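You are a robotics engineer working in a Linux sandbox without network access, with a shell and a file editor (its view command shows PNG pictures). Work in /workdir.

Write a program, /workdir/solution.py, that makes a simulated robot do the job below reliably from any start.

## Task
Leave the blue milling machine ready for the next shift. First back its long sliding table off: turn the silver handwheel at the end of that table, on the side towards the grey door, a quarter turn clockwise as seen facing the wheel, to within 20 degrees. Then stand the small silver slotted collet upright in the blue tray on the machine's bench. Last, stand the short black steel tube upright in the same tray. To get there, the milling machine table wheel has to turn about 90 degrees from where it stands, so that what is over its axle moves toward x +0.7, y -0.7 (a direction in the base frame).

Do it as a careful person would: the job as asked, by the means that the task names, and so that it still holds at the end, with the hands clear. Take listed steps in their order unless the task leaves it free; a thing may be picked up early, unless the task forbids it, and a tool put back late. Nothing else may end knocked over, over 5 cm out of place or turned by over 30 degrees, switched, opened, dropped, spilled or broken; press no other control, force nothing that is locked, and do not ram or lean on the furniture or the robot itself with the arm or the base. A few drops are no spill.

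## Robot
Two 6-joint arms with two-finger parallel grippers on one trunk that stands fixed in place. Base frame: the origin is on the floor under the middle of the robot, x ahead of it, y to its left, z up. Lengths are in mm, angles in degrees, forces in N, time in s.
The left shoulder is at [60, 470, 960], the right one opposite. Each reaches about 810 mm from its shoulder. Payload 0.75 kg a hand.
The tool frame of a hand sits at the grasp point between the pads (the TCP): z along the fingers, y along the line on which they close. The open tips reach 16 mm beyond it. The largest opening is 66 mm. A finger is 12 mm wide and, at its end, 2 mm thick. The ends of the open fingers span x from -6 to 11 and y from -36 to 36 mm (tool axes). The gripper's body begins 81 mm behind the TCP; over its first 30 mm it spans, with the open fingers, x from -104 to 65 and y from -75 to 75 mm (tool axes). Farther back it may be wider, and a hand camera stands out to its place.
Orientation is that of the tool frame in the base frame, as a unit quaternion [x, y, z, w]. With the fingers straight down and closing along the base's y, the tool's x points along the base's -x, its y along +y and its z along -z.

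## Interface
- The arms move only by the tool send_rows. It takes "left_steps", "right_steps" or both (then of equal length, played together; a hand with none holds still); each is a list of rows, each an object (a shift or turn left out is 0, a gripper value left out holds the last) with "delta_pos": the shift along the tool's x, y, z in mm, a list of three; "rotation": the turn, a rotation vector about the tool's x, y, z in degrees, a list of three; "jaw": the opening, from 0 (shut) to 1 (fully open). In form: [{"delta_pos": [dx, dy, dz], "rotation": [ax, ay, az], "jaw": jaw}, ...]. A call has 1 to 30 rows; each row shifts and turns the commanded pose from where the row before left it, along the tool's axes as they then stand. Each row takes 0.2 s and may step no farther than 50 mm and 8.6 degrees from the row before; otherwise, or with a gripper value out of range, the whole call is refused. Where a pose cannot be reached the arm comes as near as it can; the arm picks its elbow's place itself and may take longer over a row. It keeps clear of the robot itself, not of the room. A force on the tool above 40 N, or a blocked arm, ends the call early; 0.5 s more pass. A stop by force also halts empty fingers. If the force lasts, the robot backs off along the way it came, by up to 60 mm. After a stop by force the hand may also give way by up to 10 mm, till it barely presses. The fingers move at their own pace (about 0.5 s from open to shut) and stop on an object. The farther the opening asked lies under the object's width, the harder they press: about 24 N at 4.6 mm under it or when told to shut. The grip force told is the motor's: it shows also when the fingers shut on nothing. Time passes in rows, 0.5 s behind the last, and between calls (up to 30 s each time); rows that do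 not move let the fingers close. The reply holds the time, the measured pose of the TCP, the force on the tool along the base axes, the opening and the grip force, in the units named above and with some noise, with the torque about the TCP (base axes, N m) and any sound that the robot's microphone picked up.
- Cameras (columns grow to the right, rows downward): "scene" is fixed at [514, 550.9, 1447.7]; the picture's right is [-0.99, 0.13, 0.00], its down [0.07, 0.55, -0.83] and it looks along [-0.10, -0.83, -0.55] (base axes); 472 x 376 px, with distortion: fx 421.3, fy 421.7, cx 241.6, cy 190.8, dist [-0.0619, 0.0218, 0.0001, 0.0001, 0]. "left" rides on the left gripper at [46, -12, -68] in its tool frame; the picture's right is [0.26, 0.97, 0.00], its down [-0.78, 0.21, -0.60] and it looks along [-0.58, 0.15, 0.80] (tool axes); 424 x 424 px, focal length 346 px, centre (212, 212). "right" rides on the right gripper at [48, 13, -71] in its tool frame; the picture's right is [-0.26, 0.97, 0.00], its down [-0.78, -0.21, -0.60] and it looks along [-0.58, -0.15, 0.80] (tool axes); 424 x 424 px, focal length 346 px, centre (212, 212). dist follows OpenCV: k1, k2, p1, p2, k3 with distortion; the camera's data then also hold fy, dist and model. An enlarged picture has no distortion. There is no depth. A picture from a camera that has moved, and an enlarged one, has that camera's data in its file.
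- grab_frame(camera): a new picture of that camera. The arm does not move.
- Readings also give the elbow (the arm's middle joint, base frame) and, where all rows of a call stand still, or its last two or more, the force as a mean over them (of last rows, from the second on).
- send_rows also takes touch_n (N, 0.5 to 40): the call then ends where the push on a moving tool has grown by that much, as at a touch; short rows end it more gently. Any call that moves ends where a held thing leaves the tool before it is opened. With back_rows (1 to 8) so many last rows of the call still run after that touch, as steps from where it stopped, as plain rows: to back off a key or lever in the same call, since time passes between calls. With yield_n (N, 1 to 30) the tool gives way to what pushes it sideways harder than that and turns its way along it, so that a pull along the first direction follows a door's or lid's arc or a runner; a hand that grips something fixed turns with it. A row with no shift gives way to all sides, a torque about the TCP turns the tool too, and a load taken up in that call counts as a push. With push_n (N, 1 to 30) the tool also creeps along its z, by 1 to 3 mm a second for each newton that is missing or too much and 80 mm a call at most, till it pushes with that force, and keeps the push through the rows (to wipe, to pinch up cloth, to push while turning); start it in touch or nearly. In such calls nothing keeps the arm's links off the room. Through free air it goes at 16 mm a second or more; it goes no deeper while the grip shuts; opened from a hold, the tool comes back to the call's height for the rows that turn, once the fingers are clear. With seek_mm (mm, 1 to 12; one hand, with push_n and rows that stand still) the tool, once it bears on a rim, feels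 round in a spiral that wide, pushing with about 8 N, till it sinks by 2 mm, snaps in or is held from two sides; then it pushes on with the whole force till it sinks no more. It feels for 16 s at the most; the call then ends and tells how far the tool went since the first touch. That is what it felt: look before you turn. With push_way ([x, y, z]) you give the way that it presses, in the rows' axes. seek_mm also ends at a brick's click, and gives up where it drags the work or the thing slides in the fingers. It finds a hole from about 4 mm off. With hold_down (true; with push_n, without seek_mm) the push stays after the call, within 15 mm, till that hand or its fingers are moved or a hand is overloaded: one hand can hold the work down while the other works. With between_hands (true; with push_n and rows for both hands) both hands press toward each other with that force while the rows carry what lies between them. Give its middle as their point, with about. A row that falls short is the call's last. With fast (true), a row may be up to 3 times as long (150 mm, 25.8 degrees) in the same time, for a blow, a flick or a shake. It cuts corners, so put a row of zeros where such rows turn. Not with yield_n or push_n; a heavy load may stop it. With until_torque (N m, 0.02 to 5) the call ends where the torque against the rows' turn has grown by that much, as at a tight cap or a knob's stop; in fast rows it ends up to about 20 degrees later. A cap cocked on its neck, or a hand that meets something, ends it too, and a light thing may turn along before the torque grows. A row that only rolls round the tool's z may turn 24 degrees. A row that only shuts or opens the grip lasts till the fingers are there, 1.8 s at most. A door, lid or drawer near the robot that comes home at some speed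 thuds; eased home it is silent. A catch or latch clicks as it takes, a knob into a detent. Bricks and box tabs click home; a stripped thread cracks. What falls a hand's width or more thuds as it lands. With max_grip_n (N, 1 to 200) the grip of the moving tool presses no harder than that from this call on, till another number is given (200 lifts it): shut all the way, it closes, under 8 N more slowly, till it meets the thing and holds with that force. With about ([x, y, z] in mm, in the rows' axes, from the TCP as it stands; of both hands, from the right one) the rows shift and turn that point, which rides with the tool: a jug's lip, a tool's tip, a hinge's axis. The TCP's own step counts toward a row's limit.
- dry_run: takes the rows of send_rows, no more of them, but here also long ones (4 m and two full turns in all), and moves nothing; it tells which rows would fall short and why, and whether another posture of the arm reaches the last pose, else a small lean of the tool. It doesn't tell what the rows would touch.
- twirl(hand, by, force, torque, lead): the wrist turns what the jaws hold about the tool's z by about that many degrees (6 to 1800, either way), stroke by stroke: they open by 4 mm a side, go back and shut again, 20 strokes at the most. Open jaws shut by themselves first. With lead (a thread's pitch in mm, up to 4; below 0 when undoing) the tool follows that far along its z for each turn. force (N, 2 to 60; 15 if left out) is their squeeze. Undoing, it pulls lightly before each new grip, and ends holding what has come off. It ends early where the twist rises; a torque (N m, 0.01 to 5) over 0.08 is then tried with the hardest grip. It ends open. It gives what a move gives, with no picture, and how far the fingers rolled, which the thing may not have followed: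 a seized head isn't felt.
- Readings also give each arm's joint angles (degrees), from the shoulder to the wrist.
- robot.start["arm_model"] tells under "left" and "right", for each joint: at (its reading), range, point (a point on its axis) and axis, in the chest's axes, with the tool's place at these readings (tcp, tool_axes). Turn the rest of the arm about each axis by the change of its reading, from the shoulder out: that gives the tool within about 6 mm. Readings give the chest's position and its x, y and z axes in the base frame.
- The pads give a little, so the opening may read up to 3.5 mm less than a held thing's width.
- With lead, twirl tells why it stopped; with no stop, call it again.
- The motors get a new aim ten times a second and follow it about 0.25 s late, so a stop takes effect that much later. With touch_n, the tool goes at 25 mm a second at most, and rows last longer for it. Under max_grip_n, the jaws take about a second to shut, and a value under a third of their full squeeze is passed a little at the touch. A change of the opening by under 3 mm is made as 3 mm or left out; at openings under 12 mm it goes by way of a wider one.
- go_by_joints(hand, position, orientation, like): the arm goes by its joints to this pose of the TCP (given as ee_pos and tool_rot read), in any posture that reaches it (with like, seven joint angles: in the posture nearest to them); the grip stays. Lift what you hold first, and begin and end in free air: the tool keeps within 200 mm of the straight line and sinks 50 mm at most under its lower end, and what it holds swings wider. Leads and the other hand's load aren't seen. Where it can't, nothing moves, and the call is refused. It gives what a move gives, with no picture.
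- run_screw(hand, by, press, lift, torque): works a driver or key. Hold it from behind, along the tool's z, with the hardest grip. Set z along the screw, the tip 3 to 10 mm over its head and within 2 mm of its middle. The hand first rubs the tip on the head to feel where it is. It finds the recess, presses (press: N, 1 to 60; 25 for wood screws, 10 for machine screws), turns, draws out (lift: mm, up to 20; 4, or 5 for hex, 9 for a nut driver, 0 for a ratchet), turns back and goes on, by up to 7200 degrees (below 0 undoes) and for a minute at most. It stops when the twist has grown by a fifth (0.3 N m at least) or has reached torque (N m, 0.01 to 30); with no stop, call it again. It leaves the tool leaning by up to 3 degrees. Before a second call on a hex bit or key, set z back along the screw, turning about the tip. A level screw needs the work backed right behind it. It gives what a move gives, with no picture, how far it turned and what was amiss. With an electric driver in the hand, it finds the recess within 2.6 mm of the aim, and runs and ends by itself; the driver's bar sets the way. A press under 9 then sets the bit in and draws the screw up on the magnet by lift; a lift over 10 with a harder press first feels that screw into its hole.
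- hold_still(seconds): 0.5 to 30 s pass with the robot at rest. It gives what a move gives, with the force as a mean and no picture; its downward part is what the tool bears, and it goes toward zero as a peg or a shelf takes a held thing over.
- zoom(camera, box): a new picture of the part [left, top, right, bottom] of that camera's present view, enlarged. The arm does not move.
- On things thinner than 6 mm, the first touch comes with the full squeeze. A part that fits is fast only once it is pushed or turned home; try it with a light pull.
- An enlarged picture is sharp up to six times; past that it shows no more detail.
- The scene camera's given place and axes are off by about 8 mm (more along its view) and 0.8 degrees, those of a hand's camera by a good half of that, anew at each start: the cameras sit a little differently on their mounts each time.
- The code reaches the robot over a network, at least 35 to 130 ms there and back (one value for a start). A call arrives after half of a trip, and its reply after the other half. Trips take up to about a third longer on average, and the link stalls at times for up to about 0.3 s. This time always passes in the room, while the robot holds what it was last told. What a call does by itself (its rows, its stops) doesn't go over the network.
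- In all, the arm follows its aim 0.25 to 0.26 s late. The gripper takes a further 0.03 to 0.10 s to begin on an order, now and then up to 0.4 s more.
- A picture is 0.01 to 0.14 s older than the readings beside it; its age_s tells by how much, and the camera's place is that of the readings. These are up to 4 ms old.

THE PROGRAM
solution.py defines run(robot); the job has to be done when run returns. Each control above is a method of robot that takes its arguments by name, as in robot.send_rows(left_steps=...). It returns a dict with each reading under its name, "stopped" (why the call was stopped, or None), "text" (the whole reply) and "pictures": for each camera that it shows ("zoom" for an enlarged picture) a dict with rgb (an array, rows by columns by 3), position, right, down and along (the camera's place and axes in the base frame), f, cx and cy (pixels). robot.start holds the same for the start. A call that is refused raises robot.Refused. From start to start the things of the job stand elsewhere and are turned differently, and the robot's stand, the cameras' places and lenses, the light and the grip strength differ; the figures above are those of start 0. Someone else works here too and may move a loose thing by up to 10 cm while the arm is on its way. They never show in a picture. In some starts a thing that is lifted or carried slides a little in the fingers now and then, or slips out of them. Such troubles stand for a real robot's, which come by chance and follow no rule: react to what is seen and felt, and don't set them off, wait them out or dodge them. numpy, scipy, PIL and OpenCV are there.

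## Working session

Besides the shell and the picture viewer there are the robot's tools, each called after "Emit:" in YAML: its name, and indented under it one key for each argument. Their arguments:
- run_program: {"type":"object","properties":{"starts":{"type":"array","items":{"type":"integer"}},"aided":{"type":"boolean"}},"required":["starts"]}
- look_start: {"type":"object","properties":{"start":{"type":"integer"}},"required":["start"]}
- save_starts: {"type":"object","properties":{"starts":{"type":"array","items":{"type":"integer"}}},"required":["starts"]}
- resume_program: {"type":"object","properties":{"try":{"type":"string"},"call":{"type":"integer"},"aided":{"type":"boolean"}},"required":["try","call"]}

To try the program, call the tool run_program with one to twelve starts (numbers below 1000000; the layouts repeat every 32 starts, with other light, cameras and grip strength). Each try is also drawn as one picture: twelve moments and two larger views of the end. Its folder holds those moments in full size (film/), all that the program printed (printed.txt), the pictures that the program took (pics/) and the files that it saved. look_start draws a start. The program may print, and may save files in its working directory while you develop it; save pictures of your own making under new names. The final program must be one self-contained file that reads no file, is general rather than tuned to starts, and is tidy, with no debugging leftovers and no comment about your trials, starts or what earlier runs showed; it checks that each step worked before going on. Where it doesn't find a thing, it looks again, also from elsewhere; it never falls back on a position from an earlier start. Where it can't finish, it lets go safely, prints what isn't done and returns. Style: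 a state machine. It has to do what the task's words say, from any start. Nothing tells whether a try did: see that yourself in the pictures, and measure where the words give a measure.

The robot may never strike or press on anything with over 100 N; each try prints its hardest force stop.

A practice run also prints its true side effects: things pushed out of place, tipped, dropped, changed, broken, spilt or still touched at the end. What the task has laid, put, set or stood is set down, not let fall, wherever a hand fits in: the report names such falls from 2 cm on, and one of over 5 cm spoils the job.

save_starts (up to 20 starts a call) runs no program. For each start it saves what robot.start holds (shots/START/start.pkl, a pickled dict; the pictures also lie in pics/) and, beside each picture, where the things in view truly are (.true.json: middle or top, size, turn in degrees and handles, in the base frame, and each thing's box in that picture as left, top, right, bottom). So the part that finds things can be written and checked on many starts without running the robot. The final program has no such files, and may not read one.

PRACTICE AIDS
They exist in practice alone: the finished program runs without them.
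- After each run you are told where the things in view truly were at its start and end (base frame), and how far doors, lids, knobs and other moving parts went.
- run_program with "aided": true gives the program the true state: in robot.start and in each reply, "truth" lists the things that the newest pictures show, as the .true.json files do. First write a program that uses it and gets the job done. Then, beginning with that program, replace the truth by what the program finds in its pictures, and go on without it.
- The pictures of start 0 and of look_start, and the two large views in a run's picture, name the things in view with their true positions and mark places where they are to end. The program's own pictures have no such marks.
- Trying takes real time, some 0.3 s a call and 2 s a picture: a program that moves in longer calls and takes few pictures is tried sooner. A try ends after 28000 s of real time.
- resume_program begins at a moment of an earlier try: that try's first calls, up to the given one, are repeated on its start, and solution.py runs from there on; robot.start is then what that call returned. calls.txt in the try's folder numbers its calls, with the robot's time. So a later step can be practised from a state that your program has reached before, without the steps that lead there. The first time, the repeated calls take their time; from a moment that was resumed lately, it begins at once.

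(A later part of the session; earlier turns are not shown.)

```bash
cd /workdir/dev; cat p1_geom.py p2_vision.py p3_models.py
```

```text
import enum
import functools
import itertools
from collections import Counter, namedtuple

import cv2
import numpy as np
from scipy.spatial import ConvexHull
from scipy.spatial.transform import Rotation

UP = np.array([0.0, 0.0, 1.0])


# ---------------------------------------------------------------- geometry

def unit(v):
    v = np.asarray(v, float)
    return v / (np.linalg.norm(v, axis=-1, keepdims=True) + 1e-12)


def turn(vector_deg):
    return Rotation.from_rotvec(vector_deg, degrees=True).as_matrix()


def turn_of(matrix):
    return Rotation.from_matrix(matrix).as_rotvec(degrees=True)


def pose(at=(0, 0, 0), axes=np.eye(3)):
    result = np.eye(4)
    result[:3, :3], result[:3, 3] = axes, at
    return result


def place(frame, points):
    return np.asarray(points, float) @ frame[:3, :3].T + frame[:3, 3]


def poses(places, axes):
    result = np.tile(np.eye(4), (len(places), 1, 1))
    result[:, :3, :3], result[:, :3, 3] = axes, places
    return result


def carried(frames, points):
    """The points placed by each of the frames."""
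    return np.einsum("nij,kj->nki", frames[:, :3, :3], points) + frames[:, None, :3, 3]


def inverse(frame):
    return pose(-frame[:3, 3] @ frame[:3, :3], frame[:3, :3].T)


def nudged(frame, shift=(0, 0, 0), spin=(0, 0, 0)):
    """The frame shifted, and turned about its own origin, along the outer axes."""
    return pose(frame[:3, 3] + shift, turn(spin) @ frame[:3, :3])


def aim(azimuth, pitch):
    """Axes whose z points straight down at pitch 0, and level toward the azimuth at pitch 90."""
    return turn([0, 0, azimuth]) @ turn([0, 180 - pitch, 0])


def heading(v):
    return np.degrees(np.arctan2(v[1], v[0]))


def angle_between(a, b):
    return np.degrees(np.arccos(np.clip(unit(a) @ unit(b), -1, 1)))


def gap(a, b):
    """The distance between the origins of two frames."""
    return np.linalg.norm(a[:3, 3] - b[:3, 3])


def circle(radius, z, count=32):
    a = np.linspace(0, 2 * np.pi, count, endpoint=False)
    return np.c_[radius * np.cos(a), radius * np.sin(a), np.full(count, float(z))]


def rounded_rectangle(half_x, half_y, radius, z):
    a = np.radians([q * 90 + k * 22.5 for q in range(4) for k in range(5)])
    signs = np.repeat([[1, 1], [-1, 1], [-1, -1], [1, -1]], 5, axis=0)
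    xy = signs * [half_x - radius, half_y - radius] + radius * np.c_[np.cos(a), np.sin(a)]
    return np.c_[xy, np.full(len(a), float(z))]


def block(xs, ys, zs, chamfer=0.0):
    corners = np.array(list(itertools.product(xs, ys, zs)), float)
    if not chamfer:
        return corners
    inward = np.sign(corners.mean(0) - corners) * chamfer
    return np.vstack([corners + inward * (1 - np.eye(3)[k]) for k in range(3)])


class Solid:
    """A convex body, given by its corners."""

    def __init__(self, *corners):
        self.corners = np.vstack(corners)
        self.planes = np.unique(ConvexHull(self.corners).equations.round(5), axis=0)

    def distance(self, points):
        """How far the points lie outside (never more than they truly do)."""
        return (points @ self.planes[:, :3].T + self.planes[:, 3]).max(-1)

    def hides(self, points, eye, skin=1.0):
        at_point = points @ self.planes[:, :3].T + self.planes[:, 3] + skin
        at_eye = self.planes[:, :3] @ eye + self.planes[:, 3] + skin
        crossing = at_point / (at_point - at_eye + 1e-9)
        enter = np.where(at_point > 0, np.where(at_eye > 0, 2, crossing), 0).max(1)
        leave = np.where((at_point <= 0) & (at_eye > 0), crossing, 1).min(1)
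        return enter < leave

    def outline(self, eye):
        """The closed chain of corners that bounds the body as seen from the eye."""
        rays = self.corners - eye
        plane = self.planes[np.argmax(self.planes[:, :3] @ eye + self.planes[:, 3]), :3]
        across = unit(np.cross(plane, [0.31, 0.53, 0.79]))
        flat = rays @ np.c_[across, np.cross(plane, across)] / np.maximum(-rays @ plane, 1e-3)[:, None]
        return self.corners[cv2.convexHull(flat.astype(np.float32), returnPoints=False).ravel()]


class Balls:
    """A body made of balls."""

    def __init__(self, centres, radii):
        self.centres, self.radii = centres, radii

    def hides(self, points, eye, skin=1.0):
        rays, offsets = points - eye, self.centres - eye
        share = np.clip(rays @ offsets.T / (rays ** 2).sum(1)[:, None], 0, 1)
        return (np.linalg.norm(offsets - share[..., None] * rays[:, None], axis=-1) < self.radii - skin).any(1)


# ---------------------------------------------------------------- pictures and edge models

DARK, BRIGHT, BLUE, ANY = range(4)      # what the inner side of an edge looks like
DIRECTIONS = 16

Edges = namedtuple("Edges", "points tangents outward kinds")
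Fit = namedtuple("Fit", "pose camera score share")


def chain(corners, kind, spacing, inside, closed=True):
    """Evenly spaced edge samples along a chain of corners; `inside` is a point on its inner side."""
    corners = np.asarray(corners, float)
    if closed:
        corners = np.vstack([corners, corners[:1]])
    steps = np.diff(corners, axis=0)
    ends = np.cumsum(np.linalg.norm(steps, axis=1))
    count = max(int(round(ends[-1] / spacing)), 2)
    along = (np.arange(count) + 0.5) * ends[-1] / count
    k = np.searchsorted(ends, along)
    tangents = unit(steps[k])
    points = corners[k + 1] - tangents * (ends[k] - along)[:, None]
    return Edges(points, tangents, unit(points - inside), np.full(count, kind))


def contour(solid, kind, spacing, eye):
    return chain(solid.outline(eye), kind, spacing, solid.corners.mean(0))


def joined(parts):
    return Edges(*(np.concatenate(field) for field in zip(*parts)))


def only(edges, keep):
    return Edges(*(field[keep] for field in edges))


def together(*parts):
    """One model made of (model, frame) pairs."""
    def model(eye):
        found = [(part(place(inverse(frame), eye)), frame) for part, frame in parts]
        return joined([Edges(place(frame, edges.points), edges.tangents @ frame[:3, :3].T,
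                             edges.outward @ frame[:3, :3].T, edges.kinds) for edges, frame in found])
    return model


def in_sight(edges, solids, eye):
    for solid in solids:
        edges = only(edges, ~solid.hides(edges.points, eye))
    return edges


class View:
    """A picture with its camera, able to find and fit edge models.

    A model is a function from the eye's place in the thing's frame to the edges seen from there.
    Screens are (frame, solids) pairs that may stand between the camera and a thing; `robot` holds the robot's own.
    A hand's camera is uncertain about the `tool` that carries it.
    """

    def __init__(self, picture, camera=None, robot=(), tool=None):
        self.camera = given_camera(picture) if camera is None else camera
        self.robot, self.screens = list(robot), list(robot)
        self.pivot = (self.camera if tool is None else tool)[:3, 3]
        self.f, self.centre = picture["f"], np.array([picture["cx"] - 0.5, picture["cy"] - 0.5])
        self.rgb = picture["rgb"]
        if picture.get("dist") is not None:
            lens = np.array([[self.f, 0, self.centre[0]], [0, self.f, self.centre[1]], [0, 0, 1]])
            real = lens.copy()
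            real[1, 1] = picture.get("fy", self.f)
            self.rgb = cv2.undistort(self.rgb, real, np.array(picture["dist"], float), None, lens)
        self.size = np.array(self.rgb.shape[1::-1])
        smooth = cv2.GaussianBlur(self.rgb.astype(np.float32), (0, 0), 0.8)
        self.light = np.log(smooth.mean(2) + 15)
        self.blue = (smooth[..., 2] - smooth[..., 0]) / (smooth.sum(2) + 40)
        self.slopes = np.dstack([cv2.Sobel(layer, cv2.CV_32F, dx, 1 - dx, scale=gain / 8)
                                 for layer, gain in ((self.light, 1), (self.blue, 2)) for dx in (1, 0)])
        self.maps = {}

    def behind(self, screens):
        self.screens = self.robot + list(screens)
        return self

    def move_to(self, camera):
        """Takes the camera, and the hand that it sees, to where it was found to be."""
        change = camera @ inverse(self.camera)
        self.camera, self.pivot = camera, place(change, self.pivot)
        self.robot = [(change @ frame, solids) for frame, solids in self.robot]

    def pixels(self, points, camera=None):
        local = place(inverse(self.camera if camera is None else camera), points)
        return self.centre + self.f * local[..., :2] / np.maximum(local[..., 2:], 1.0)

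    def ray(self, pixel):
        return self.camera[:3, :3] @ np.r_[(pixel - self.centre) / self.f, 1]

    def scale(self, point):
        """Pixels to the mm at the point."""
        return self.f / max((point - self.camera[:3, 3]) @ self.camera[:3, 2], 20.0)

    def shifted(self, frame, shift):
        """The frame moved across the view so that its image moves by the shift."""
        return nudged(frame, self.camera[:3, :2] @ shift / self.scale(frame[:3, 3]))

    def shows(self, pixels, margin=3):
        return ((pixels >= margin) & (pixels < self.size - 1 - margin)).all(-1)

    def project(self, model, frame, camera):
        """The model's edges that the picture can show: points, pixels, normals, kinds and their share."""
        eye = camera[:3, 3]
        edges = model(place(inverse(frame), eye))
        points = place(frame, edges.points)
        pixels = self.pixels(points, camera)
        along = unit(self.pixels(points + edges.tangents @ frame[:3, :3].T * 0.2, camera) - pixels)
        out = self.pixels(points + edges.outward @ frame[:3, :3].T * 0.2, camera) - pixels
        normals = np.c_[along[:, 1], -along[:, 0]]
        normals *= np.where((normals * out).sum(1) < 0, -1, 1)[:, None]
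        keep = self.shows(pixels) & ((points - eye) @ camera[:3, 2] > 20)
        for where, solids in self.screens:
            local = inverse(where)
            for solid in solids:
                keep[keep] = ~solid.hides(place(local, points[keep]), place(local, eye), skin=0)
        return points[keep], pixels[keep], normals[keep], edges.kinds[keep], keep.sum() / max(len(keep), 1)

    @staticmethod
    def response(slopes, normals, kinds):
        """The slope across an edge, in the sense that its kind expects, and how well its direction agrees."""
        light = slopes[..., 0] * normals[..., 0] + slopes[..., 1] * normals[..., 1]
        blue = slopes[..., 2] * normals[..., 0] + slopes[..., 3] * normals[..., 1]
        across = np.choose(kinds, [light, -light, -blue, np.hypot(light, blue)])
        light, blue = np.hypot(slopes[..., 0], slopes[..., 1]), np.hypot(slopes[..., 2], slopes[..., 3])
        whole = np.choose(kinds, [light, light, blue, np.hypot(light, blue)])
        across = np.maximum(across, 0)
        return across, (across / (whole + 1e-6)) ** 6 * across / (across + 0.025)

    def evidence(self, kind, direction, pad):
        key = kind, direction % (DIRECTIONS // 2 if kind == ANY else DIRECTIONS), pad
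        if key not in self.maps:
            a = direction * 2 * np.pi / DIRECTIONS
            agreement = self.response(self.slopes, np.float32([np.cos(a), np.sin(a)]), kind)[1]
            spread = cv2.dilate(agreement, np.ones((3, 3), np.uint8))
            self.maps[key] = np.pad(cv2.blur(spread, (3, 3)), pad)
        return self.maps[key]

    def scan(self, model, frame, reach, least_share=0.3):
        """Slides the model's image by up to `reach` pixels; gives the best score and its shift."""
        _, pixels, normals, kinds, share = self.project(model, frame, self.camera)
        if share < least_share or len(pixels) < 12:
            return 0.0, np.zeros(2)
        pad = 128
        reach = int(min(reach, pad))
        directions = np.round(np.arctan2(normals[:, 1], normals[:, 0]) * DIRECTIONS / (2 * np.pi)).astype(int)
        total = np.zeros((2 * reach + 1,) * 2, np.float32)
        for (u, v), kind, direction in zip(np.round(pixels).astype(int) + pad - reach, kinds, directions):
            total += self.evidence(kind, direction, pad)[v:v + 2 * reach + 1, u:u + 2 * reach + 1]
        _, best, _, at = cv2.minMaxLoc(total)
        return best / len(pixels) * share ** 0.25, np.array(at, float) - reach

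    def fit(self, model, frame, thing_sd, camera_sd=(0,) * 6, toward=None, reaches=(6, 4, 3, 3, 2, 2)):
        """Moves the thing and the camera, within their (mm, degree) uncertainties, onto the picture's edges.

        The thing's turns count about its own axes. It first makes the thing look as it would in the frame `toward`.
        """
        sd = np.r_[thing_sd, camera_sd].astype(float)
        state, camera, current, quality = np.zeros(12), self.camera, frame, np.zeros(0)
        for reach in (() if toward is None else (0, 0)) + tuple(reaches):
            points, pixels, normals, kinds, share = self.project(model, current, camera)
            if len(points) < 10:
                return Fit(frame, self.camera, 0.0, 0.0)
            if reach:
                gaps, quality = self.nearest_edges(pixels, normals, kinds, reach)
            else:
                wanted = self.pixels(place(toward @ inverse(current), points))
                gaps, quality = ((wanted - pixels) * normals).sum(1), np.ones(len(points))
            local = place(inverse(camera), points)
            pull = np.c_[normals, -(normals * local[:, :2]).sum(1) / local[:, 2]] * self.f / local[:, 2:]
            pull = pull @ camera[:3, :3].T
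            jacobian = np.c_[pull, np.radians(np.cross(points - current[:3, 3], pull)) @ frame[:3, :3],
                             -pull, -np.radians(np.cross(points - self.pivot, pull))] * sd
            step, tolerance = np.zeros(12), max(reach / 3, 0.7) if reach else 1.5
            for k in range(5):
                miss = (gaps - jacobian @ step) / tolerance * (k > 0 and reach > 0)
                weights = quality / (1 + miss ** 2 / 2) ** 2 / tolerance ** 2 * min(1, 40 / len(points))
                step = np.linalg.solve(jacobian.T @ (jacobian * weights[:, None]) + np.eye(12),
                                       jacobian.T @ (gaps * weights) - state)
            state += step
            change = state * sd
            current = nudged(frame, change[:3], frame[:3, :3] @ change[3:6])
            camera = pose(self.pivot + change[6:9], turn(change[9:])) @ pose(-self.pivot) @ self.camera
        agreement = quality * (np.abs(gaps - jacobian @ step) < 1.5)
        return Fit(current, camera, float(agreement.mean()), share)

    def nearest_edges(self, pixels, normals, kinds, reach):
        offsets = np.arange(-reach - 0.5, reach + 0.75, 0.5)
        spots = (pixels[:, None] + offsets[:, None] * normals[:, None]).astype(np.float32)
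        slopes = cv2.remap(self.slopes, spots[..., 0], spots[..., 1], cv2.INTER_LINEAR)
        across, agreement = self.response(slopes, normals[:, None], kinds[:, None])
        before, middle, after = across[:, :-2], across[:, 1:-1], across[:, 2:]
        merit = agreement[:, 1:-1] * ((middle >= before) & (middle > after))
        k = np.argmax(merit * (1 - 0.4 * (offsets[1:-1] / reach) ** 2), axis=1)
        i = np.arange(len(k))
        bend = np.minimum(before[i, k] - 2 * middle[i, k] + after[i, k], -1e-6)
        between = np.clip((before[i, k] - after[i, k]) / (2 * bend), -1, 1)
        return offsets[k + 1] + 0.5 * between, merit[i, k]


def given_camera(picture):
    axes = np.c_[picture["right"], picture["down"], picture["along"]]
    return pose(picture["position"], Rotation.from_matrix(axes).as_matrix())


# ---------------------------------------------------------------- the mill, its bench and the loose things
# The mill's frame: on the floor under the wheel's hub, y along the axle into the table, z up.

BENCH_Z = 850.0
BENCH_END = ((-518.0, 40.0), (-46.0, 330.0))        # the part of the bench top that faces the robot
HUB = pose((0, 0, 1050), turn([90, 0, 0]))          # the wheel's frame: z out of its face, y up
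CRANK_ARM, CRANK_RADIUS, CRANK_END = 46.0, 10.3, 78.0

FOOT = Solid(block((-419, 19), (160, 260), (852, 905), 10))
BASE = Solid(block((-458, 60), (246, 560), (852, 945), 10))
COLUMN = Solid(block((-440, -270), (329, 470), (900, 1700), 9))
BELLOWS = Solid(block((-275, -90), (310, 520), (945, 1000)))
TABLE = Solid(block((-90, 100), (71, 724), (1019, 1079)))
BRACKET = Solid(block((-81, 91), (44, 70), (1020, 1069), 5))
CABINET = Solid(block((-148, 48), (200, 305), (1305, 1560)))
RIM = Solid(circle(55, -7), circle(57.2, -2), circle(57.2, 4.5), circle(53, 9))
CRANK = Solid(*(circle(radius, z, 20) + [CRANK_ARM, 0, 0]
                for radius, z in ((7.5, 12), (CRANK_RADIUS, CRANK_END - 1.3), (8.6, CRANK_END))))
WHEEL = Solid(place(HUB, RIM.corners))
MILL_SOLIDS = (FOOT, BASE, COLUMN, BELLOWS, TABLE, BRACKET, CABINET, WHEEL)
CABLE = np.array([(-113, 228, 1305), (-126, 209, 1223), (-148, 180, 1156), (-170, 147, 1089), (-191, 128, 1020),
                  (-214, 115, 961), (-245, 106, 912), (-288, 108, 872), (-332, 122, 857), (-382, 142, 856),
                  (-431, 167, 857), (-490, 194, 863), (-525, 200, 858)], float)
CABLE_RADIUS = 7.0
CABLE_BALLS = Balls(chain(CABLE, ANY, 8, UP, closed=False).points, CABLE_RADIUS + 1)

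TRAY_HALF, TRAY_HEIGHT, TRAY_WALL, TRAY_FLOOR = np.array([80.0, 50.0]), 39.5, 3.0, 4.5
TRAY = Solid(rounded_rectangle(*TRAY_HALF, 11, 3), rounded_rectangle(*TRAY_HALF, 11, TRAY_HEIGHT))
TRAY_WALLS = [Solid(block((k * 77, k * 80), (-48, 48), (0, TRAY_HEIGHT))) for k in (1, -1)] + \
             [Solid(block((-78, 78), (k * 47, k * 50), (0, TRAY_HEIGHT))) for k in (1, -1)]
COLLET_BODY = Solid(circle(12.1, 17, 24), circle(12.1, -2, 24), circle(8.8, -17, 24))
TUBE_BODY = Solid(circle(15.1, 30), circle(15.1, -30))


def dark_line(start, end, facing, width, spacing):
    start, end = np.array(start, float), np.array(end, float)
    side = unit(np.cross(end - start, facing)) * width / 2
    return joined([chain([start + s, end + s], DARK, spacing, (start + end) / 2, closed=False) for s in (side, -side)])


GROOVES = joined([dark_line((x, -25, BENCH_Z), (x, 150, BENCH_Z), UP, 3.4, 10) for x in -375.3 + 143.8 * np.arange(4)]
                 + [dark_line((-515, -29.8, BENCH_Z), (190, -29.8, BENCH_Z), UP, 3.4, 15)])
WHEEL_FACE = joined([chain(circle(radius, z), kind, spacing, UP * z) for radius, z, kind, spacing
                     in ((46, 9.5, ANY, 8), (39.5, 0.5, DARK, 10), (14, 7, ANY, 5), (4.9, 10, DARK, 3))])
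CRANK_FACE = chain(circle(8.6, CRANK_END) + [CRANK_ARM, 0, 0], ANY, 3, (CRANK_ARM, 0, CRANK_END))


def rim_edges(eye):
    return joined([contour(RIM, ANY, 6, eye)] + [WHEEL_FACE] * int(unit(eye)[2] > 0.3))


def wheel_edges(eye):
    crank = contour(CRANK, ANY, 2, eye)
    return joined([in_sight(rim_edges(eye), [CRANK], eye), only(crank, crank.points[:, 2] > 14)]
                  + [CRANK_FACE] * int(eye[2] > CRANK_END + 15))


def table_end_edges(eye):
    edges = joined([contour(BRACKET, BLUE, 9, eye), contour(TABLE, ANY, 15, eye)])
    edges = in_sight(only(edges, edges.points[:, 1] < 250), (WHEEL, BRACKET, TABLE), eye)
    return joined([edges, in_sight(together((rim_edges, HUB))(eye), (BRACKET, TABLE), eye)])


def mill_edges(eye):
    parts = [GROOVES] + [contour(solid, BLUE, 12, eye) for solid in (FOOT, BASE, COLUMN)]
    return joined([in_sight(joined(parts), MILL_SOLIDS, eye), table_end_edges(eye)])


def wheel_frame(angle):
    """The wheel's frame on the mill with x toward its crank; the angle counts anticlockwise as seen facing it."""
    return HUB @ pose(axes=turn(UP * angle))


TRAY_INNER_RIM = chain(rounded_rectangle(*(TRAY_HALF - TRAY_WALL), 8, TRAY_HEIGHT), DARK, 8, UP * TRAY_HEIGHT)
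TRAY_OUTER_RIM = chain(rounded_rectangle(*TRAY_HALF, 11, TRAY_HEIGHT), BRIGHT, 8, UP * TRAY_HEIGHT)


def tray_edges(eye):
    near = (np.cross(TRAY_OUTER_RIM.tangents, UP) * (eye - TRAY_OUTER_RIM.points)).sum(1) > 0
    return joined([contour(TRAY, BLUE, 4, eye), TRAY_INNER_RIM, only(TRAY_OUTER_RIM, near)])


SLOT_SIDES = circle(1, 0, 6)
COLLET_FACE = joined([chain(circle(2.4, 17), DARK, 1.5, UP * 17)]
                     + [dark_line(side * 3.5 + UP * 17, side * 11.5 + UP * 17, UP, 1.1, 2.7) for side in SLOT_SIDES])
COLLET_SLOTS = [dark_line(side * 12.2 + UP * 17, side * 12.2 - UP * 8, side, 1.1, 3.5) for side in SLOT_SIDES]
COLLET_RIM = chain(circle(12.1, 17), ANY, 2.5, UP * 17)
COLLET_FOOT = chain(circle(8.8, -17), ANY, 2.5, UP * -17)
TUBE_BORE = chain(circle(9, 30), DARK, 3, UP * 30)
TUBE_RIM = chain(circle(15.1, 30), BRIGHT, 4, UP * 30)


def near_side(rim, eye):
    return only(rim, (rim.outward * (eye - rim.points)).sum(1) > 0)


def collet_edges(eye):
    parts = [contour(COLLET_BODY, ANY, 2, eye)]
    if unit(eye - UP * 17)[2] > 0.2:
        parts += [COLLET_FACE, near_side(COLLET_RIM, eye)]
    if unit(eye + UP * 17)[2] < -0.2:
        parts.append(near_side(COLLET_FOOT, eye))
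    return joined(parts + [slot for side, slot in zip(SLOT_SIDES, COLLET_SLOTS) if unit(eye - side * 12) @ side > 0.3])


def tube_edges(eye):
    outline = contour(TUBE_BODY, DARK, 2.5, eye)
    for end in (1, -1):
        if unit(eye * [1, 1, end] - UP * 30)[2] > 0.04:
            face = joined([TUBE_BORE, near_side(TUBE_RIM, eye)])
            return joined([outline._replace(kinds=np.where(outline.points[:, 2] * end > 29.9, ANY, DARK)),
                           face._replace(points=face.points * [1, 1, end])])
    return outline


# A thing's frame lies in its middle, with z toward its top. It is gripped at the height `hold` in that frame.
# `spins` are the turns about z that look different; `ends` are the turns about x that leave it the same.
Thing = namedtuple("Thing", "name radius height hold body edges spins ends")
COLLET = Thing("collet", 12.0, 34.0, 8.0, COLLET_BODY, collet_edges, (0, 12, 24, 36, 48), (0,))
TUBE = Thing("tube", 16.0, 60.0, 12.0, TUBE_BODY, tube_edges, (0,), (0, 180))


def fingers(opening, padding=0.0):
    """The two fingers in the tool's frame."""
    tip = block((-2 - padding, 8 + padding), (-0.4 - padding, 1.2 + padding), (15 + padding,))
    root = np.array([(-21, 4.7, -40), (19.4, 4.7, -40), (19.4, 24.6, -40), (-21, 15, -40)])
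    if padding:
        root = np.vstack([block((-27, 27), (3.5, 28), (-44,)), block((-30, 30), (5, 30), (-64,))])
    return [Solid((np.vstack([tip, root]) + [0, opening / 2, 0]) * [1, k, 1]) for k in (1, -1)]


def finger_edges(opening):
    solids = fingers(opening)

    def model(eye):
        edges = joined([contour(solid, DARK, 1.0, eye) for solid in solids])
        return only(edges, edges.points[:, 2] > -20)
    return model
```

```bash
cd /workdir/dev; cat p4_find.py
```

```text
# ---------------------------------------------------------------- finding things in a picture

SCENE_CAMERA_SD = (8, 8, 8, 0.8, 0.8, 0.8)
HAND_CAMERA_SD = (4, 4, 4, 2, 2, 2)
NO_FIT = Fit(None, None, 0.0, 0.0)
AT_HUB = pose(HUB[:3, 3])


def slid(view, frame, shift):
    """The frame moved level so that its origin's image moves by the shift."""
    eye, ray = view.camera[:3, 3], view.ray(view.pixels(frame[:3, 3]) + shift)
    if abs(ray[2]) < 0.1:
        return frame
    return pose(eye + ray * (frame[2, 3] - eye[2]) / ray[2], frame[:3, :3])


def best_apart(scored, count, distance, angle=360.0):
    """The best of (score, frame) pairs, leaving out those that repeat a better one."""
    chosen = []
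    for score, frame in sorted(scored, key=lambda pair: -pair[0]):
        if score > 0 and all(np.linalg.norm(frame[:3, 3] - other[:3, 3]) > distance
                             or np.linalg.norm(turn_of(frame[:3, :3].T @ other[:3, :3])) > angle for other in chosen):
            chosen.append(frame)
            if len(chosen) == count:
                break
    return chosen


def best_fit(fits, least_share=0.0):
    return max((fit for fit in fits if fit.share >= least_share), key=lambda fit: fit.score, default=NO_FIT)


def track(view, model, frames, reach, thing_sd, camera_sd=(0,) * 6, least_share=0.3):
    """The best fit of a thing that is within `reach` mm of where the frames, which differ in spin, have it."""
    origin = frames[0][:3, 3]
    ray = origin - view.camera[:3, 3]
    count = int(reach / np.linalg.norm(ray) / 0.035 + 0.5)
    scored = []
    for frame, k in itertools.product(frames, range(-count, count + 1)):
        guess = nudged(frame, ray * 0.035 * k)
        score, shift = view.scan(model, guess, reach * view.scale(origin), least_share)
        scored.append((score, view.shifted(guess, shift)))
    return best_fit([view.fit(model, pose(origin, found[:3, :3]), thing_sd, camera_sd, found, (9, 6, 4, 3, 3, 2, 2))
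                     for found in best_apart(scored, 4, 3, 10)], least_share)


def search(view, model, guesses, reach, thing_sd, keep=6, angle=360.0, least_share=0.45):
    """Scans within `reach` mm of each guess, fits the most promising and gives the best fit."""
    scored = []
    for guess in guesses:
        if view.shows(view.pixels(guess[:3, 3]), -reach * view.scale(guess[:3, 3])):
            score, shift = view.scan(model, guess, reach * view.scale(guess[:3, 3]), least_share)
            scored.append((score, slid(view, guess, shift)))
    fits = []
    for frame in best_apart(scored, keep, 8, angle):
        _, shift = view.scan(model, frame, 8, least_share)
        fits.append(view.fit(model, frame, thing_sd, toward=view.shifted(frame, shift)))
    return best_fit(fits, least_share)


def find_mill(view, shoulders, camera_sd):
    """The mill's pose, searched wherever an arm could reach both its wheel and its bench."""
    scored = []
    for x, y in itertools.product(range(200, 1100, 80), range(-1000, 1001, 80)):
        hub = np.array([x, y, HUB[2, 3]])
        if not view.shows(view.pixels(hub), -20) or min(np.linalg.norm(hub - s) for s in shoulders) > 950:
            continue
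        for yaw in range(0, 360, 10):
            mill = pose((x, y, 0), turn([0, 0, yaw]))
            if min(np.linalg.norm(place(mill, (-350, 60, BENCH_Z)) - s) for s in shoulders) < 800 \
                    and place(mill, (-100, 400, 0))[0] > 300:
                score, shift = view.scan(table_end_edges, mill, 50 * view.scale(hub))
                scored.append((score, slid(view, mill @ AT_HUB, shift) @ inverse(AT_HUB)))
    rescored = []
    for mill in best_apart(scored, 16, 30, 12):
        for yaw in range(-8, 9, 2):
            guess = nudged(mill, spin=(0, 0, yaw))
            score, shift = view.scan(mill_edges, guess, 10, 0.15)
            rescored.append((score, slid(view, guess @ AT_HUB, shift) @ inverse(AT_HUB)))
    fits = [view.fit(mill_edges, mill, (30, 30, 0, 0, 0, 3), camera_sd, reaches=(8, 6, 5, 4, 3, 3, 2, 2))
            for mill in best_apart(rescored, 6, 10, 1.5)]
    return best_fit(fits)


def crank_angle(mill, wheel):
    return heading((inverse(mill @ HUB) @ wheel)[:3, 0])


def find_wheel(view, mill, angles, reach):
    """The fit of the wheel within `reach` mm of where the mill has it, with its crank near one of the angles."""
    thing_sd = (reach / 4, reach / 4, 0, 0, 0, 8)
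    rim = track(view, rim_edges, [mill @ HUB], reach, thing_sd, HAND_CAMERA_SD)
    if rim is NO_FIT:
        return NO_FIT
    hub, scored = place(view.camera @ inverse(rim.camera), rim.pose[:3, 3]), []
    for angle, tilt, yaw in itertools.product(angles, (-4, 0, 4), (-4, 0, 4)):
        guess = pose(hub, mill[:3, :3] @ turn([tilt, 0, yaw]) @ wheel_frame(angle)[:3, :3])
        score, shift = view.scan(wheel_edges, guess, 6)
        scored.append((score, view.shifted(guess, shift)))
    return best_fit(view.fit(wheel_edges, mill @ wheel_frame(crank_angle(mill, found)), thing_sd, HAND_CAMERA_SD, found)
                    for found in best_apart(scored, 10, 5, 7))


def bench_spots(step):
    """Places on the free top of the bench's end, in the mill's frame."""
    (x0, x1), (y0, y1) = BENCH_END
    spots = np.array(list(itertools.product(np.arange(x0 + step / 2, x1, step),
                                            np.arange(y0 + step / 2, y1, step), [BENCH_Z])))
    return spots[np.minimum(FOOT.distance(spots + UP * 20), BASE.distance(spots + UP * 20)) > -step / 2]


def find_tray(view, mill):
    guesses = [mill @ pose(spot, turn([0, 0, yaw])) for spot in bench_spots(70) if spot[1] < 160
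               for yaw in range(0, 180, 6)]
    return search(view, tray_edges, guesses, 45, (15, 15, 1, 0.5, 0.5, 5), angle=4, least_share=0.3)


def spun(thing, frame):
    return [frame @ pose(axes=turn([0, 0, spin])) for spin in thing.spins]


def standing(thing, foot, end=0):
    return pose(foot + UP * thing.height / 2, turn([end, 0, 0]))


def lying(thing, foot, azimuth):
    """The thing on its side, with its top toward the azimuth."""
    return pose(foot + UP * thing.body.corners[:, 0].max(), aim(azimuth, 90))


def find_thing(view, thing, feet, enough):
    """The best fit of the thing near one of the feet's places: upright or, if that scores too little, fallen."""
    guesses = [frame for foot in feet for frame in spun(thing, standing(thing, foot))]
    upright = search(view, thing.edges, guesses, 45, (10, 10, 2, 1, 1, 10), angle=10)
    if upright.score >= enough or view.scale(feet[0]) < 0.8:
        return upright
    guesses = [lying(thing, foot, azimuth) for foot in feet for azimuth in range(0, 360 // len(thing.ends), 15)]
    guesses += [standing(thing, foot, 180) for foot in feet if 180 not in thing.ends]
    rough = search(view, thing.edges, guesses, 45, (10, 10, 2, 4, 4, 8), keep=12, angle=20)
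    if rough.pose is None:
        return upright
    return best_fit([upright, track(view, thing.edges, spun(thing, rough.pose), 3, (5, 5, 2, 4, 4, 4))])
```

```bash
cd /workdir/dev; cat p5_arm.py p6_room.py
```

```text
# ---------------------------------------------------------------- the arms
# Joints: swing about the upright, rise of the upper arm, elbow (0 is straight), forearm twist, wrist bend, roll.

FULL_OPENING = 66.0
PAD = np.array([2.5, 0.0, 4.0])         # where a thing's axis should cross between the pads, in the tool's frame
REST = np.array([220.0, 0.0, 140.0])    # where a resting hand is, from its shoulder
JOINT_RANGE = np.array([(-110, 14, 18, -150, 14, -160), (110, 135, 150, 150, 118, 160)], float)
JOINT_LAG = np.array([(0.1, -0.1, -0.7, -1.2, -0.4, 0.4),       # command minus reading of a joint that falls
                      (0.4, 2.2, 0.1, -0.9, 0.05, 0.7)])        # and of one that grows
JOINT_GIVE = np.array([1.0, 1.0, 1.0, 3.0, 3.0, 3.0])           # how soft the joints are against each other


class Setback(Exception):
    """A step did not work; the state machine decides how to go on."""


def tool_at(point, axes):
    return pose(point - axes @ PAD, axes)


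def backed(tool, distance):
    return tool @ pose(UP * -distance)


def raised(frame, height):
    return pose(UP * height) @ frame


def link_axes(swing, slope):
    """Axes of a link with z along it, for arrays of its swing and of its slope above the level."""
    return turn(np.outer(swing, UP)) @ turn(np.outer(90 - slope, (0, 1, 0)))


@functools.cache
def hand_balls(side, opening):
    """The hand as balls (x, y, z, radius) in the tool's frame."""
    camera_y = 14 if side == "right" else -14
    balls = [(54, camera_y, -80, 15), (38, camera_y, -88, 12), (-82, 7, -121, 25), (-82, -7, -121, 25),
             (-48, 0, -125, 16), (-18, 0, -90, 22), (18, 0, -90, 22), (0, 0, -122, 33), (0, 0, -160, 37),
             (0, 0, -200, 38)] + [(0, y, -82, 21) for y in (-60, -35, 35, 60)]
    for back, k, edge in itertools.product((2, 12, 25, 40, 57, 72), (1, -1), (1, -1)):
        radius = max(0.8 + 0.165 * back, 2.5)
        half_width = 5 + 0.3 * min(back, 62) - 0.7 * radius
        balls.append((3 - 0.06 * back + edge * half_width, k * (opening / 2 + 0.8 + 0.25 * back), 15 - back, radius))
    return np.array(balls, float)


class Arm:
    """One arm. Tool poses given to it and taken from it are true ones: the readings corrected by what was seen."""

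    def __init__(self, robot, side):
        start = robot.start
        self.robot, self.side = robot, side
        points = np.array(start["arm_model"][side]["point"])
        self.shoulder = points[1] + start["chest position"]
        self.upper, self.fore = np.linalg.norm(points[3] - points[1]), np.linalg.norm(points[5] - points[3])
        self.hand = np.linalg.norm(start["arm_model"][side]["tcp"] - points[5])
        self.take_readings(start)
        self.command, self.lag = self.reading, JOINT_LAG.copy()
        self.given_mount = inverse(self.reading) @ given_camera(start["pictures"][side])
        self.mount, self.finger_pictures = self.given_mount, []
        self.error = np.eye(4)
        self.first_azimuth = self.azimuth(self.reading[:3, 3])

    def take_readings(self, reply):
        axes = Rotation.from_quat(reply[self.side + "_tool_rot"]).as_matrix()
        self.reading = pose(reply[self.side + "_ee_pos"], axes)
        self.opening = reply[self.side + "_opening"]
        self.gripping = self.opening > 5 and reply[self.side + "_grasp_force"] > 4

    @property
    def tool(self):
        return self.reading @ self.error

    @property
    def posture(self):
        return self.solve(self.reading)[0]

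    def azimuth(self, point):
        return heading(point - self.shoulder)

    def drawn_in(self, azimuth, pitch):
        return pose(self.shoulder + turn(UP * azimuth) @ (REST + [3 * pitch, 0, 0]), aim(azimuth, pitch))

    def solve(self, readings):
        readings = np.reshape(readings, (-1, 4, 4))
        span = readings[:, :3, 3] - self.hand * readings[:, :3, 2] - self.shoulder
        length = np.linalg.norm(span, axis=1)
        spread = (self.upper ** 2 + length ** 2 - self.fore ** 2) / (2 * self.upper * length)
        fold = (length ** 2 - self.upper ** 2 - self.fore ** 2) / (2 * self.upper * self.fore)
        swing, rise, elbow = np.degrees([np.arctan2(span[:, 1], span[:, 0]),
                                         np.arcsin(span[:, 2] / length) + np.arccos(np.clip(spread, -1, 1)),
                                         np.arccos(np.clip(fold, -1, 1))])
        wrist = link_axes(swing, rise - elbow).transpose(0, 2, 1) @ readings[:, :3, :3]
        return np.c_[swing, rise, elbow, np.degrees(np.c_[np.arctan2(wrist[:, 1, 2], wrist[:, 0, 2]),
                                                          np.arccos(np.clip(wrist[:, 2, 2], -1, 1)),
                                                          np.arctan2(wrist[:, 2, 1], -wrist[:, 2, 0])])]

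    def joints(self, tools):
        return self.solve(np.asarray(tools) @ inverse(self.error))

    def forward(self, joints):
        """Readings, elbows and wrists for an array of joint angles."""
        swing, rise, elbow, twist, bend, roll = np.reshape(joints, (-1, 6)).T
        forearm = link_axes(swing, rise - elbow)
        axes = forearm @ link_axes(twist, 90 - bend) @ turn(np.outer(roll, UP))
        elbows = self.shoulder + self.upper * link_axes(swing, rise)[:, :, 2]
        wrists = elbows + self.fore * forearm[:, :, 2]
        return poses(wrists + self.hand * axes[:, :, 2], axes), elbows, wrists

    def strain(self, joints):
        """How awkward each posture is: high with a straight elbow or wrist, infinite out of range."""
        _, rise, elbow, twist, bend, roll = joints.T
        strain = (34 / (elbow + 1)) ** 3 + (18 / (bend + 1)) ** 3 + (twist / 130) ** 2 + (roll / 150) ** 4
        out = self.upper * np.cos(np.radians(rise)) + self.fore * np.cos(np.radians(rise - elbow))
        possible = ((joints > JOINT_RANGE[0]) & (joints < JOINT_RANGE[1])).all(1) & (out > 120)
        return np.where(possible, strain + 3 * np.maximum(1 - out / 230, 0), np.inf)

    def balls(self, joints, opening):
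        """True tool poses, and centres and radii of balls that cover the hand and the links, for each posture."""
        readings, elbows, wrists = self.forward(joints)
        tools, hand = readings @ self.error, hand_balls(self.side, round(opening))
        links = [elbows + (wrists - elbows) * k / 6 for k in range(6)]
        links += [self.shoulder + (elbows - self.shoulder) * k / 4 for k in range(4)]
        centres = np.concatenate([carried(tools, hand[:, :3]), np.stack(links, axis=1)], axis=1)
        return tools, centres, np.r_[hand[:, 3], np.full(len(links), 38.0)]

    def body(self, joints=None):
        _, centres, radii = self.balls(self.posture if joints is None else joints, self.opening)
        return Balls(centres[0], radii)

    def swing(self, start, end, spacing=22.0, degrees=5.5):
        """Postures from one posture to another, with every joint moving evenly."""
        tools = self.forward(np.linspace(start, end, 5))[0]
        length = np.linalg.norm(np.diff(tools[:, :3, 3], axis=0), axis=1).max() * 4
        angle = np.linalg.norm(turn_of(tools[1:, :3, :3] @ tools[:-1, :3, :3].transpose(0, 2, 1)), axis=1).max() * 4
        count = int(max(length / spacing, angle / degrees, np.abs(end - start).max() / degrees / 1.5)) + 1
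        return np.linspace(start, end, count + 1)[1:]

    def straight(self, goal, spacing):
        """Postures that take the tool to the goal on a straight line."""
        start = self.tool
        shift, twist = (goal - start)[:3, 3], turn_of(goal[:3, :3] @ start[:3, :3].T)
        count = int(max(np.linalg.norm(shift) / spacing, np.linalg.norm(twist) / 3)) + 1
        share = np.arange(1, count + 1)[:, None] / count
        return self.joints(poses(start[:3, 3] + share * shift, turn(share * twist) @ start[:3, :3]))

    def send(self, rows, **options):
        reply = self.robot.send_rows(**{self.side + "_steps": rows}, **options)
        self.take_readings(reply)
        return reply

    def play(self, path, push=0.0, learn=True):
        """Takes the joints along the path, leading each by its lag. Gives why it ended early, or None."""
        last = self.solve(self.command)[0]
        lead, leads, commands = last - self.posture, [], []
        for step, joints, extra in zip(np.diff(path, axis=0, prepend=[self.posture]), path,
                                       np.broadcast_to(push, np.shape(path))):
            lead = np.clip(lead + 12 * step, *self.lag)
            leads.append(lead)
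            commands += list(self.swing(last, joints + lead + extra, 42, 8))
            last = commands[-1]
        commands = self.forward(commands + [last])[0]
        for first in range(0, len(commands), 30):
            rows = []
            for command in commands[first:first + 30]:
                step = inverse(self.command) @ command
                rows.append({"delta_pos": step[:3, 3].tolist(), "rotation": turn_of(step[:3, :3]).tolist()})
                self.command = command
            reply = self.send(rows)
            if reply["stopped"]:
                self.command = self.reading
                return reply["stopped"]
            if "short by" in reply["text"]:
                nearest = np.argmin(np.linalg.norm(path - self.posture, axis=1))
                self.command = self.forward(self.posture + leads[nearest])[0][0]
                return "out of reach"
        if learn:
            miss = np.clip(path[-1] - self.posture, -1, 1)
            dragged = np.abs(self.lag - lead) < 0.02
            self.lag += np.where(dragged, 0.7, 0.4) * miss * dragged.any(0)
            self.lag[1] = np.maximum(self.lag[1], self.lag[0] + 0.1)
        return None

    def glide(self, goal, spacing=9.0, learn=True):
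        path = self.straight(goal, spacing)
        if path[:, 2].min() < 8 or np.abs(np.diff(path, axis=0, prepend=[self.posture])).max() > 45:
            raise Setback("the %s arm cannot go there on a straight line" % self.side)
        return self.play(path, learn=learn)

    def forget_lag(self):
        """Drops what was learnt about the joints' lag, which is wrong if the hand was held up."""
        self.lag = JOINT_LAG.copy()

    def relax(self):
        """Takes the push out of the joints, so that friction alone holds them."""
        lead = self.solve(self.command)[0] - self.posture
        self.play([self.posture], push=self.lag.mean(0) - np.clip(lead, *self.lag), learn=False)

    def leaning(self, joints, direction):
        """The lead of the joints that pushes the tool along the direction, for each mm that it would give."""
        tips = self.forward(np.vstack([joints, joints + 0.1 * np.eye(6)]))[0][:, :3, 3]
        leverage = (tips[1:] - tips[0]) @ direction / 0.1
        return JOINT_GIVE * leverage / (JOINT_GIVE @ leverage ** 2)

    def set_jaws(self, opening, squeeze=200):
        rows = [{"jaw": float(np.clip(opening / FULL_OPENING, 0, 1))}] + [{"delta_pos": [0, 0, 0]}] * 2
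        if self.send(rows, max_grip_n=squeeze)["stopped"]:
            self.command = self.reading

    def picture(self):
        return self.robot.grab_frame(camera=self.side)["pictures"][self.side]

    def view(self, picture):
        """The picture as a view from where the camera truly is."""
        self.reading = given_camera(picture) @ inverse(self.given_mount)
        if len(self.finger_pictures) < 6 and self.opening > FULL_OPENING - 1.5:
            self.calibrate_mount(picture)
        return View(picture, self.tool @ self.mount, [(self.tool, fingers(self.opening, 1.5))], self.tool)

    def adopt(self, camera):
        """Learns the hand's error from where its camera was found to be."""
        self.error = inverse(self.reading) @ camera @ inverse(self.mount)

    def calibrate_mount(self, picture):
        """Finds how the camera sits on the hand from where it sees the fingertips.

        Only the fingers stay dark in all pictures, so the brightest of them, pixel by pixel, shows their outline.
        """
        self.finger_pictures.append(picture["rgb"].max(2, keepdims=True))
        brightest = np.max(self.finger_pictures, axis=0)
        outline = np.maximum(brightest, 0.55 * np.median(brightest)).repeat(3, axis=2)
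        view, model = View({**picture, "rgb": outline}, self.given_mount), finger_edges(self.opening)
        guesses = [pose(self.given_mount[:3, 2] * depth) for depth in np.arange(-22, 22, 0.7)]
        (_, shift), guess = max(((view.scan(model, guess, 70), guess) for guess in guesses), key=lambda s: s[0][0])
        guess = nudged(guess, self.given_mount[:3, :2] @ shift / view.scale(place(guess, UP * 10)))
        fit = view.fit(model, guess, (3, 3, 3, 0.5, 0.5, 0.5), reaches=(8, 6, 4, 3, 2, 2))
        if fit.score > 0.5:
            self.mount = inverse(fit.pose) @ self.given_mount


# ---------------------------------------------------------------- what is where, and the ways through it

STAND = np.array([(-200, -610, 0), (180, 610, 835)], float)
BENCH = np.array([(-518, -46, 0), (200, 950, BENCH_Z)], float)
MILL_BOXES = np.array([(s.corners.min(0), s.corners.max(0)) for s in MILL_SOLIDS] + [
    ((-25, 0, 1025), (25, 50, 1075)),           # the wheel's shaft
    ((-105, 130, 1079), (40, 230, 1160)),       # the tool clamped on the table
    ((-172, 185, 1110), (-90, 215, 1125)),      # its rod
    ((-125, 260, 945), (130, 560, 1170)),       # the saddle and the vice
    ((-275, 280, 1300), (100, 520, 1700)),      # the head
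], float)
MARGIN = 25.0                           # room wanted on the way
GRAZE = 3.0                             # by how much the balls may overstate the hand


def to_boxes(points, boxes):
    beyond = np.maximum(boxes[:, 0] - points[..., None, :], points[..., None, :] - boxes[:, 1])
    return (np.linalg.norm(np.maximum(beyond, 0), axis=-1) + np.minimum(beyond.max(-1), 0)).min(-1)


def to_line(points, corners):
    steps, offsets = np.diff(corners, axis=0), points[..., None, :] - corners[:-1]
    share = np.clip((offsets * steps).sum(-1) / (steps ** 2).sum(-1), 0, 1)
    return np.linalg.norm(offsets - share[..., None] * steps, axis=-1).min(-1)


def to_cylinder(points, radius, low, high):
    across = np.hypot(points[..., 0], points[..., 1]) - radius
    along = np.maximum(low - points[..., 2], points[..., 2] - high)
    return np.hypot(np.maximum(across, 0), np.maximum(along, 0)) + np.minimum(np.maximum(across, along), 0)


def to_tray_walls(points):
    beyond = np.abs(points[..., :2]) - (TRAY_HALF - 11)
    across = np.linalg.norm(np.maximum(beyond, 0), axis=-1) + np.minimum(beyond.max(-1), 0) - 11
    across = np.abs(across + TRAY_WALL / 2) - TRAY_WALL / 2
    above = points[..., 2] - TRAY_HEIGHT
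    return np.where(above > 0, np.hypot(np.maximum(across, 0), above), across)


Load = namedtuple("Load", "thing grip")     # grip: the thing's frame in the tool's frame
Stage = namedtuple("Stage", "joints opening load", defaults=[None])


class Room:
    """The present belief about the mill, the crank, the tray and the loose things."""

    def __init__(self, arms):
        self.arms = arms
        self.mill = self.crank = self.tray = None
        self.things = {}
        self.scene_error = np.eye(4)        # takes the scene camera from its given place to its true one

    def shift(self, change):
        self.mill, self.scene_error = change @ self.mill, change @ self.scene_error
        self.tray = None if self.tray is None else change @ self.tray
        self.things = {thing: change @ frame for thing, frame in self.things.items()}

    def in_tray(self, point):
        return self.tray is not None and (np.abs(place(inverse(self.tray), point)[:2]) < TRAY_HALF).all()

    def stands_in_tray(self, thing):
        frame = self.things[thing]
        return self.in_tray(frame[:3, 3]) and max(frame[2, 2] * np.cos(np.radians(thing.ends))) > 0.95

    def put(self, what, frame, eye):
        """Notes where the tray or a thing was seen from the eye, and rests it on what lies under it."""
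        at, level = frame[:3, 3], turn(UP * heading(frame[:3, 0]))
        if what == "tray":
            self.tray = pose((*at[:2], BENCH_Z), level)
            return
        axes = frame[:3, :3] if abs(frame[2, 2]) < 0.9 else level @ turn([180 * (frame[2, 2] < 0), 0, 0])
        height = BENCH_Z + TRAY_FLOOR * self.in_tray(at) - (what.body.corners @ axes[2]).min()
        self.things[what] = pose(at + (eye - at) * (height - at[2]) / (eye - at)[2], axes)

    def screens(self, leave_out=()):
        """What may stand between a camera and what it looks at."""
        screens = [(self.mill, MILL_SOLIDS + (CABLE_BALLS,))]
        if self.tray is not None and "tray" not in leave_out:
            screens.append((self.tray, TRAY_WALLS))
        return screens + [(frame, [thing.body]) for thing, frame in self.things.items() if thing not in leave_out]

    def hidden(self, point, eyes, leave_out=()):
        """Whether the point is hidden from each of the eyes."""
        return np.any([solid.hides(place(inverse(where), eyes), place(inverse(where), point))
                       for where, solids in self.screens(leave_out) for solid in solids], axis=0)

    def distance(self, points, leave_out=()):
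        """From the points to everything except the bench top and the robot."""
        on_mill = place(inverse(self.mill), points)
        result = np.minimum(to_boxes(on_mill, MILL_BOXES), to_line(on_mill, CABLE) - CABLE_RADIUS)
        if "crank" not in leave_out:
            if self.crank is None:
                frame, radius = HUB, CRANK_ARM + CRANK_RADIUS
            else:
                frame, radius = wheel_frame(self.crank) @ pose((CRANK_ARM, 0, 0)), CRANK_RADIUS
            result = np.minimum(result, to_cylinder(place(inverse(frame), on_mill), radius, 0, CRANK_END))
        if self.tray is not None:
            result = np.minimum(result, to_tray_walls(place(inverse(self.tray), points)))
        for thing, frame in self.things.items():
            if thing not in leave_out:
                local = place(inverse(frame), points)
                result = np.minimum(result, to_cylinder(local, thing.radius, -thing.height / 2, thing.height / 2))
        return result

    def clearance(self, arm, joints, opening, load=None, leave_out=(), travelling=False):
        """The room left round the arm and its load in each posture. Fingertips may come close to the bench.

        On its way the arm also keeps off the other arm, and above whatever may stand on the bench.
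        """
        tools, centres, radii = arm.balls(joints, opening)
        if load:
            leave_out = tuple(leave_out) + (load.thing,)
        on_mill = place(inverse(self.mill), centres)
        gaps = np.minimum(self.distance(centres, leave_out), to_boxes(centres, STAND[None]))
        gaps = np.minimum(gaps, to_boxes(on_mill, BENCH[None]) + 8 * (radii < 4))
        if travelling:
            gaps = np.minimum(gaps, to_boxes(on_mill, BENCH[None] + UP * (TUBE.height - 10)))
            for other in (other.body() for other in self.arms if other is not arm):
                big = other.radii > 12
                apart = np.linalg.norm(centres[:, :, None] - other.centres[big], axis=-1) - other.radii[big]
                gaps = np.minimum(gaps, apart.min(-1) - 15)
        gaps = (gaps - radii).min(1)
        if load:
            reach = load.thing.height / 2 - load.thing.radius * 0.6
            core = carried(tools, place(load.grip, np.linspace(-reach, reach, 4)[:, None] * UP))
            gaps = np.minimum(gaps, self.distance(core, leave_out).min(1) - load.thing.radius)
        return gaps

    def cheapest(self, arm, stages, bias=0.0, limit=np.inf, **options):
        """The cost and index of the least awkward choice; each stage holds a posture for each choice."""
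        cost = bias + np.max([arm.strain(stage.joints) for stage in stages], axis=0)
        cost[np.ptp([stage.joints[:, 3] for stage in stages], axis=0) > 70] = np.inf
        order, best = np.argsort(cost), (np.inf, 0)
        for batch in np.array_split(order, len(order) // 150 + 1):
            for stage in stages:
                batch = batch[cost[batch] < min(limit, best[0])]
                if len(batch):
                    room = self.clearance(arm, stage.joints[batch], stage.opening, stage.load, **options)
                    cost[batch] += np.where(room > -GRAZE, 5 * np.exp(-np.maximum(room, -GRAZE) / 6), np.inf)
            best = min([best, *zip(cost[batch], batch)])
        return best

    def route(self, arm, goal, load=None):
        """Postures along the shortest way to the goal that keeps clear, or None."""
        start = arm.tool
        outward = unit(((start + goal)[:3, 3] / 2 - arm.shoulder) * [1, 1, 0])
        stops = [pose(arm.shoulder + outward * reach + UP * 130, aim(heading(outward), 20)) for reach in (300, 420)]
        for tool, back, lift, pull in itertools.product((start, goal), (0, 60), (0, 50, 130), (0, 100, 220)):
            if back or lift or pull:
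                inward = unit((arm.shoulder - tool[:3, 3]) * [1, 1, 0])
                stops.append(nudged(backed(tool, back), UP * lift + inward * pull))
        stops = arm.joints([start, goal] + stops)
        places = arm.forward(stops)[0][:, :3, 3]
        room = self.clearance(arm, stops, arm.opening, load, travelling=True)
        lengths = np.linalg.norm(places[:, None] - places, axis=-1) + 0.5 * np.abs(stops[:, None] - stops).max(-1)

        @functools.cache
        def spare(i, j):
            path = arm.swing(stops[i], stops[j], 15, 6)
            from_ends = np.linalg.norm(arm.forward(path)[0][:, None, :3, 3] - places[:2], axis=-1)
            wanted = np.minimum((room[:2] - 2 + 0.2 * from_ends).min(1), MARGIN)
            return (self.clearance(arm, path, arm.opening, load, travelling=True) - wanted).min()

        usable = 2 + np.flatnonzero((np.isfinite(arm.strain(stops)) & (room > 5))[2:])
        ways = [(0, 1)] + [(0, k, 1) for k in usable] + [(0, i, j, 1) for i, j in itertools.permutations(usable, 2)]
        ways.sort(key=lambda way: sum(lengths[leg] + 15 for leg in zip(way, way[1:])))
        for allowed, way in itertools.product((0, -8), ways):
            legs = list(zip(way, way[1:]))
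            if all(spare(*leg) >= allowed for leg in sorted(legs, key=lambda leg: min(leg) > 1)):
                return np.vstack([[*arm.swing(stops[i], stops[j]), stops[j]] for i, j in legs])
        return None
```

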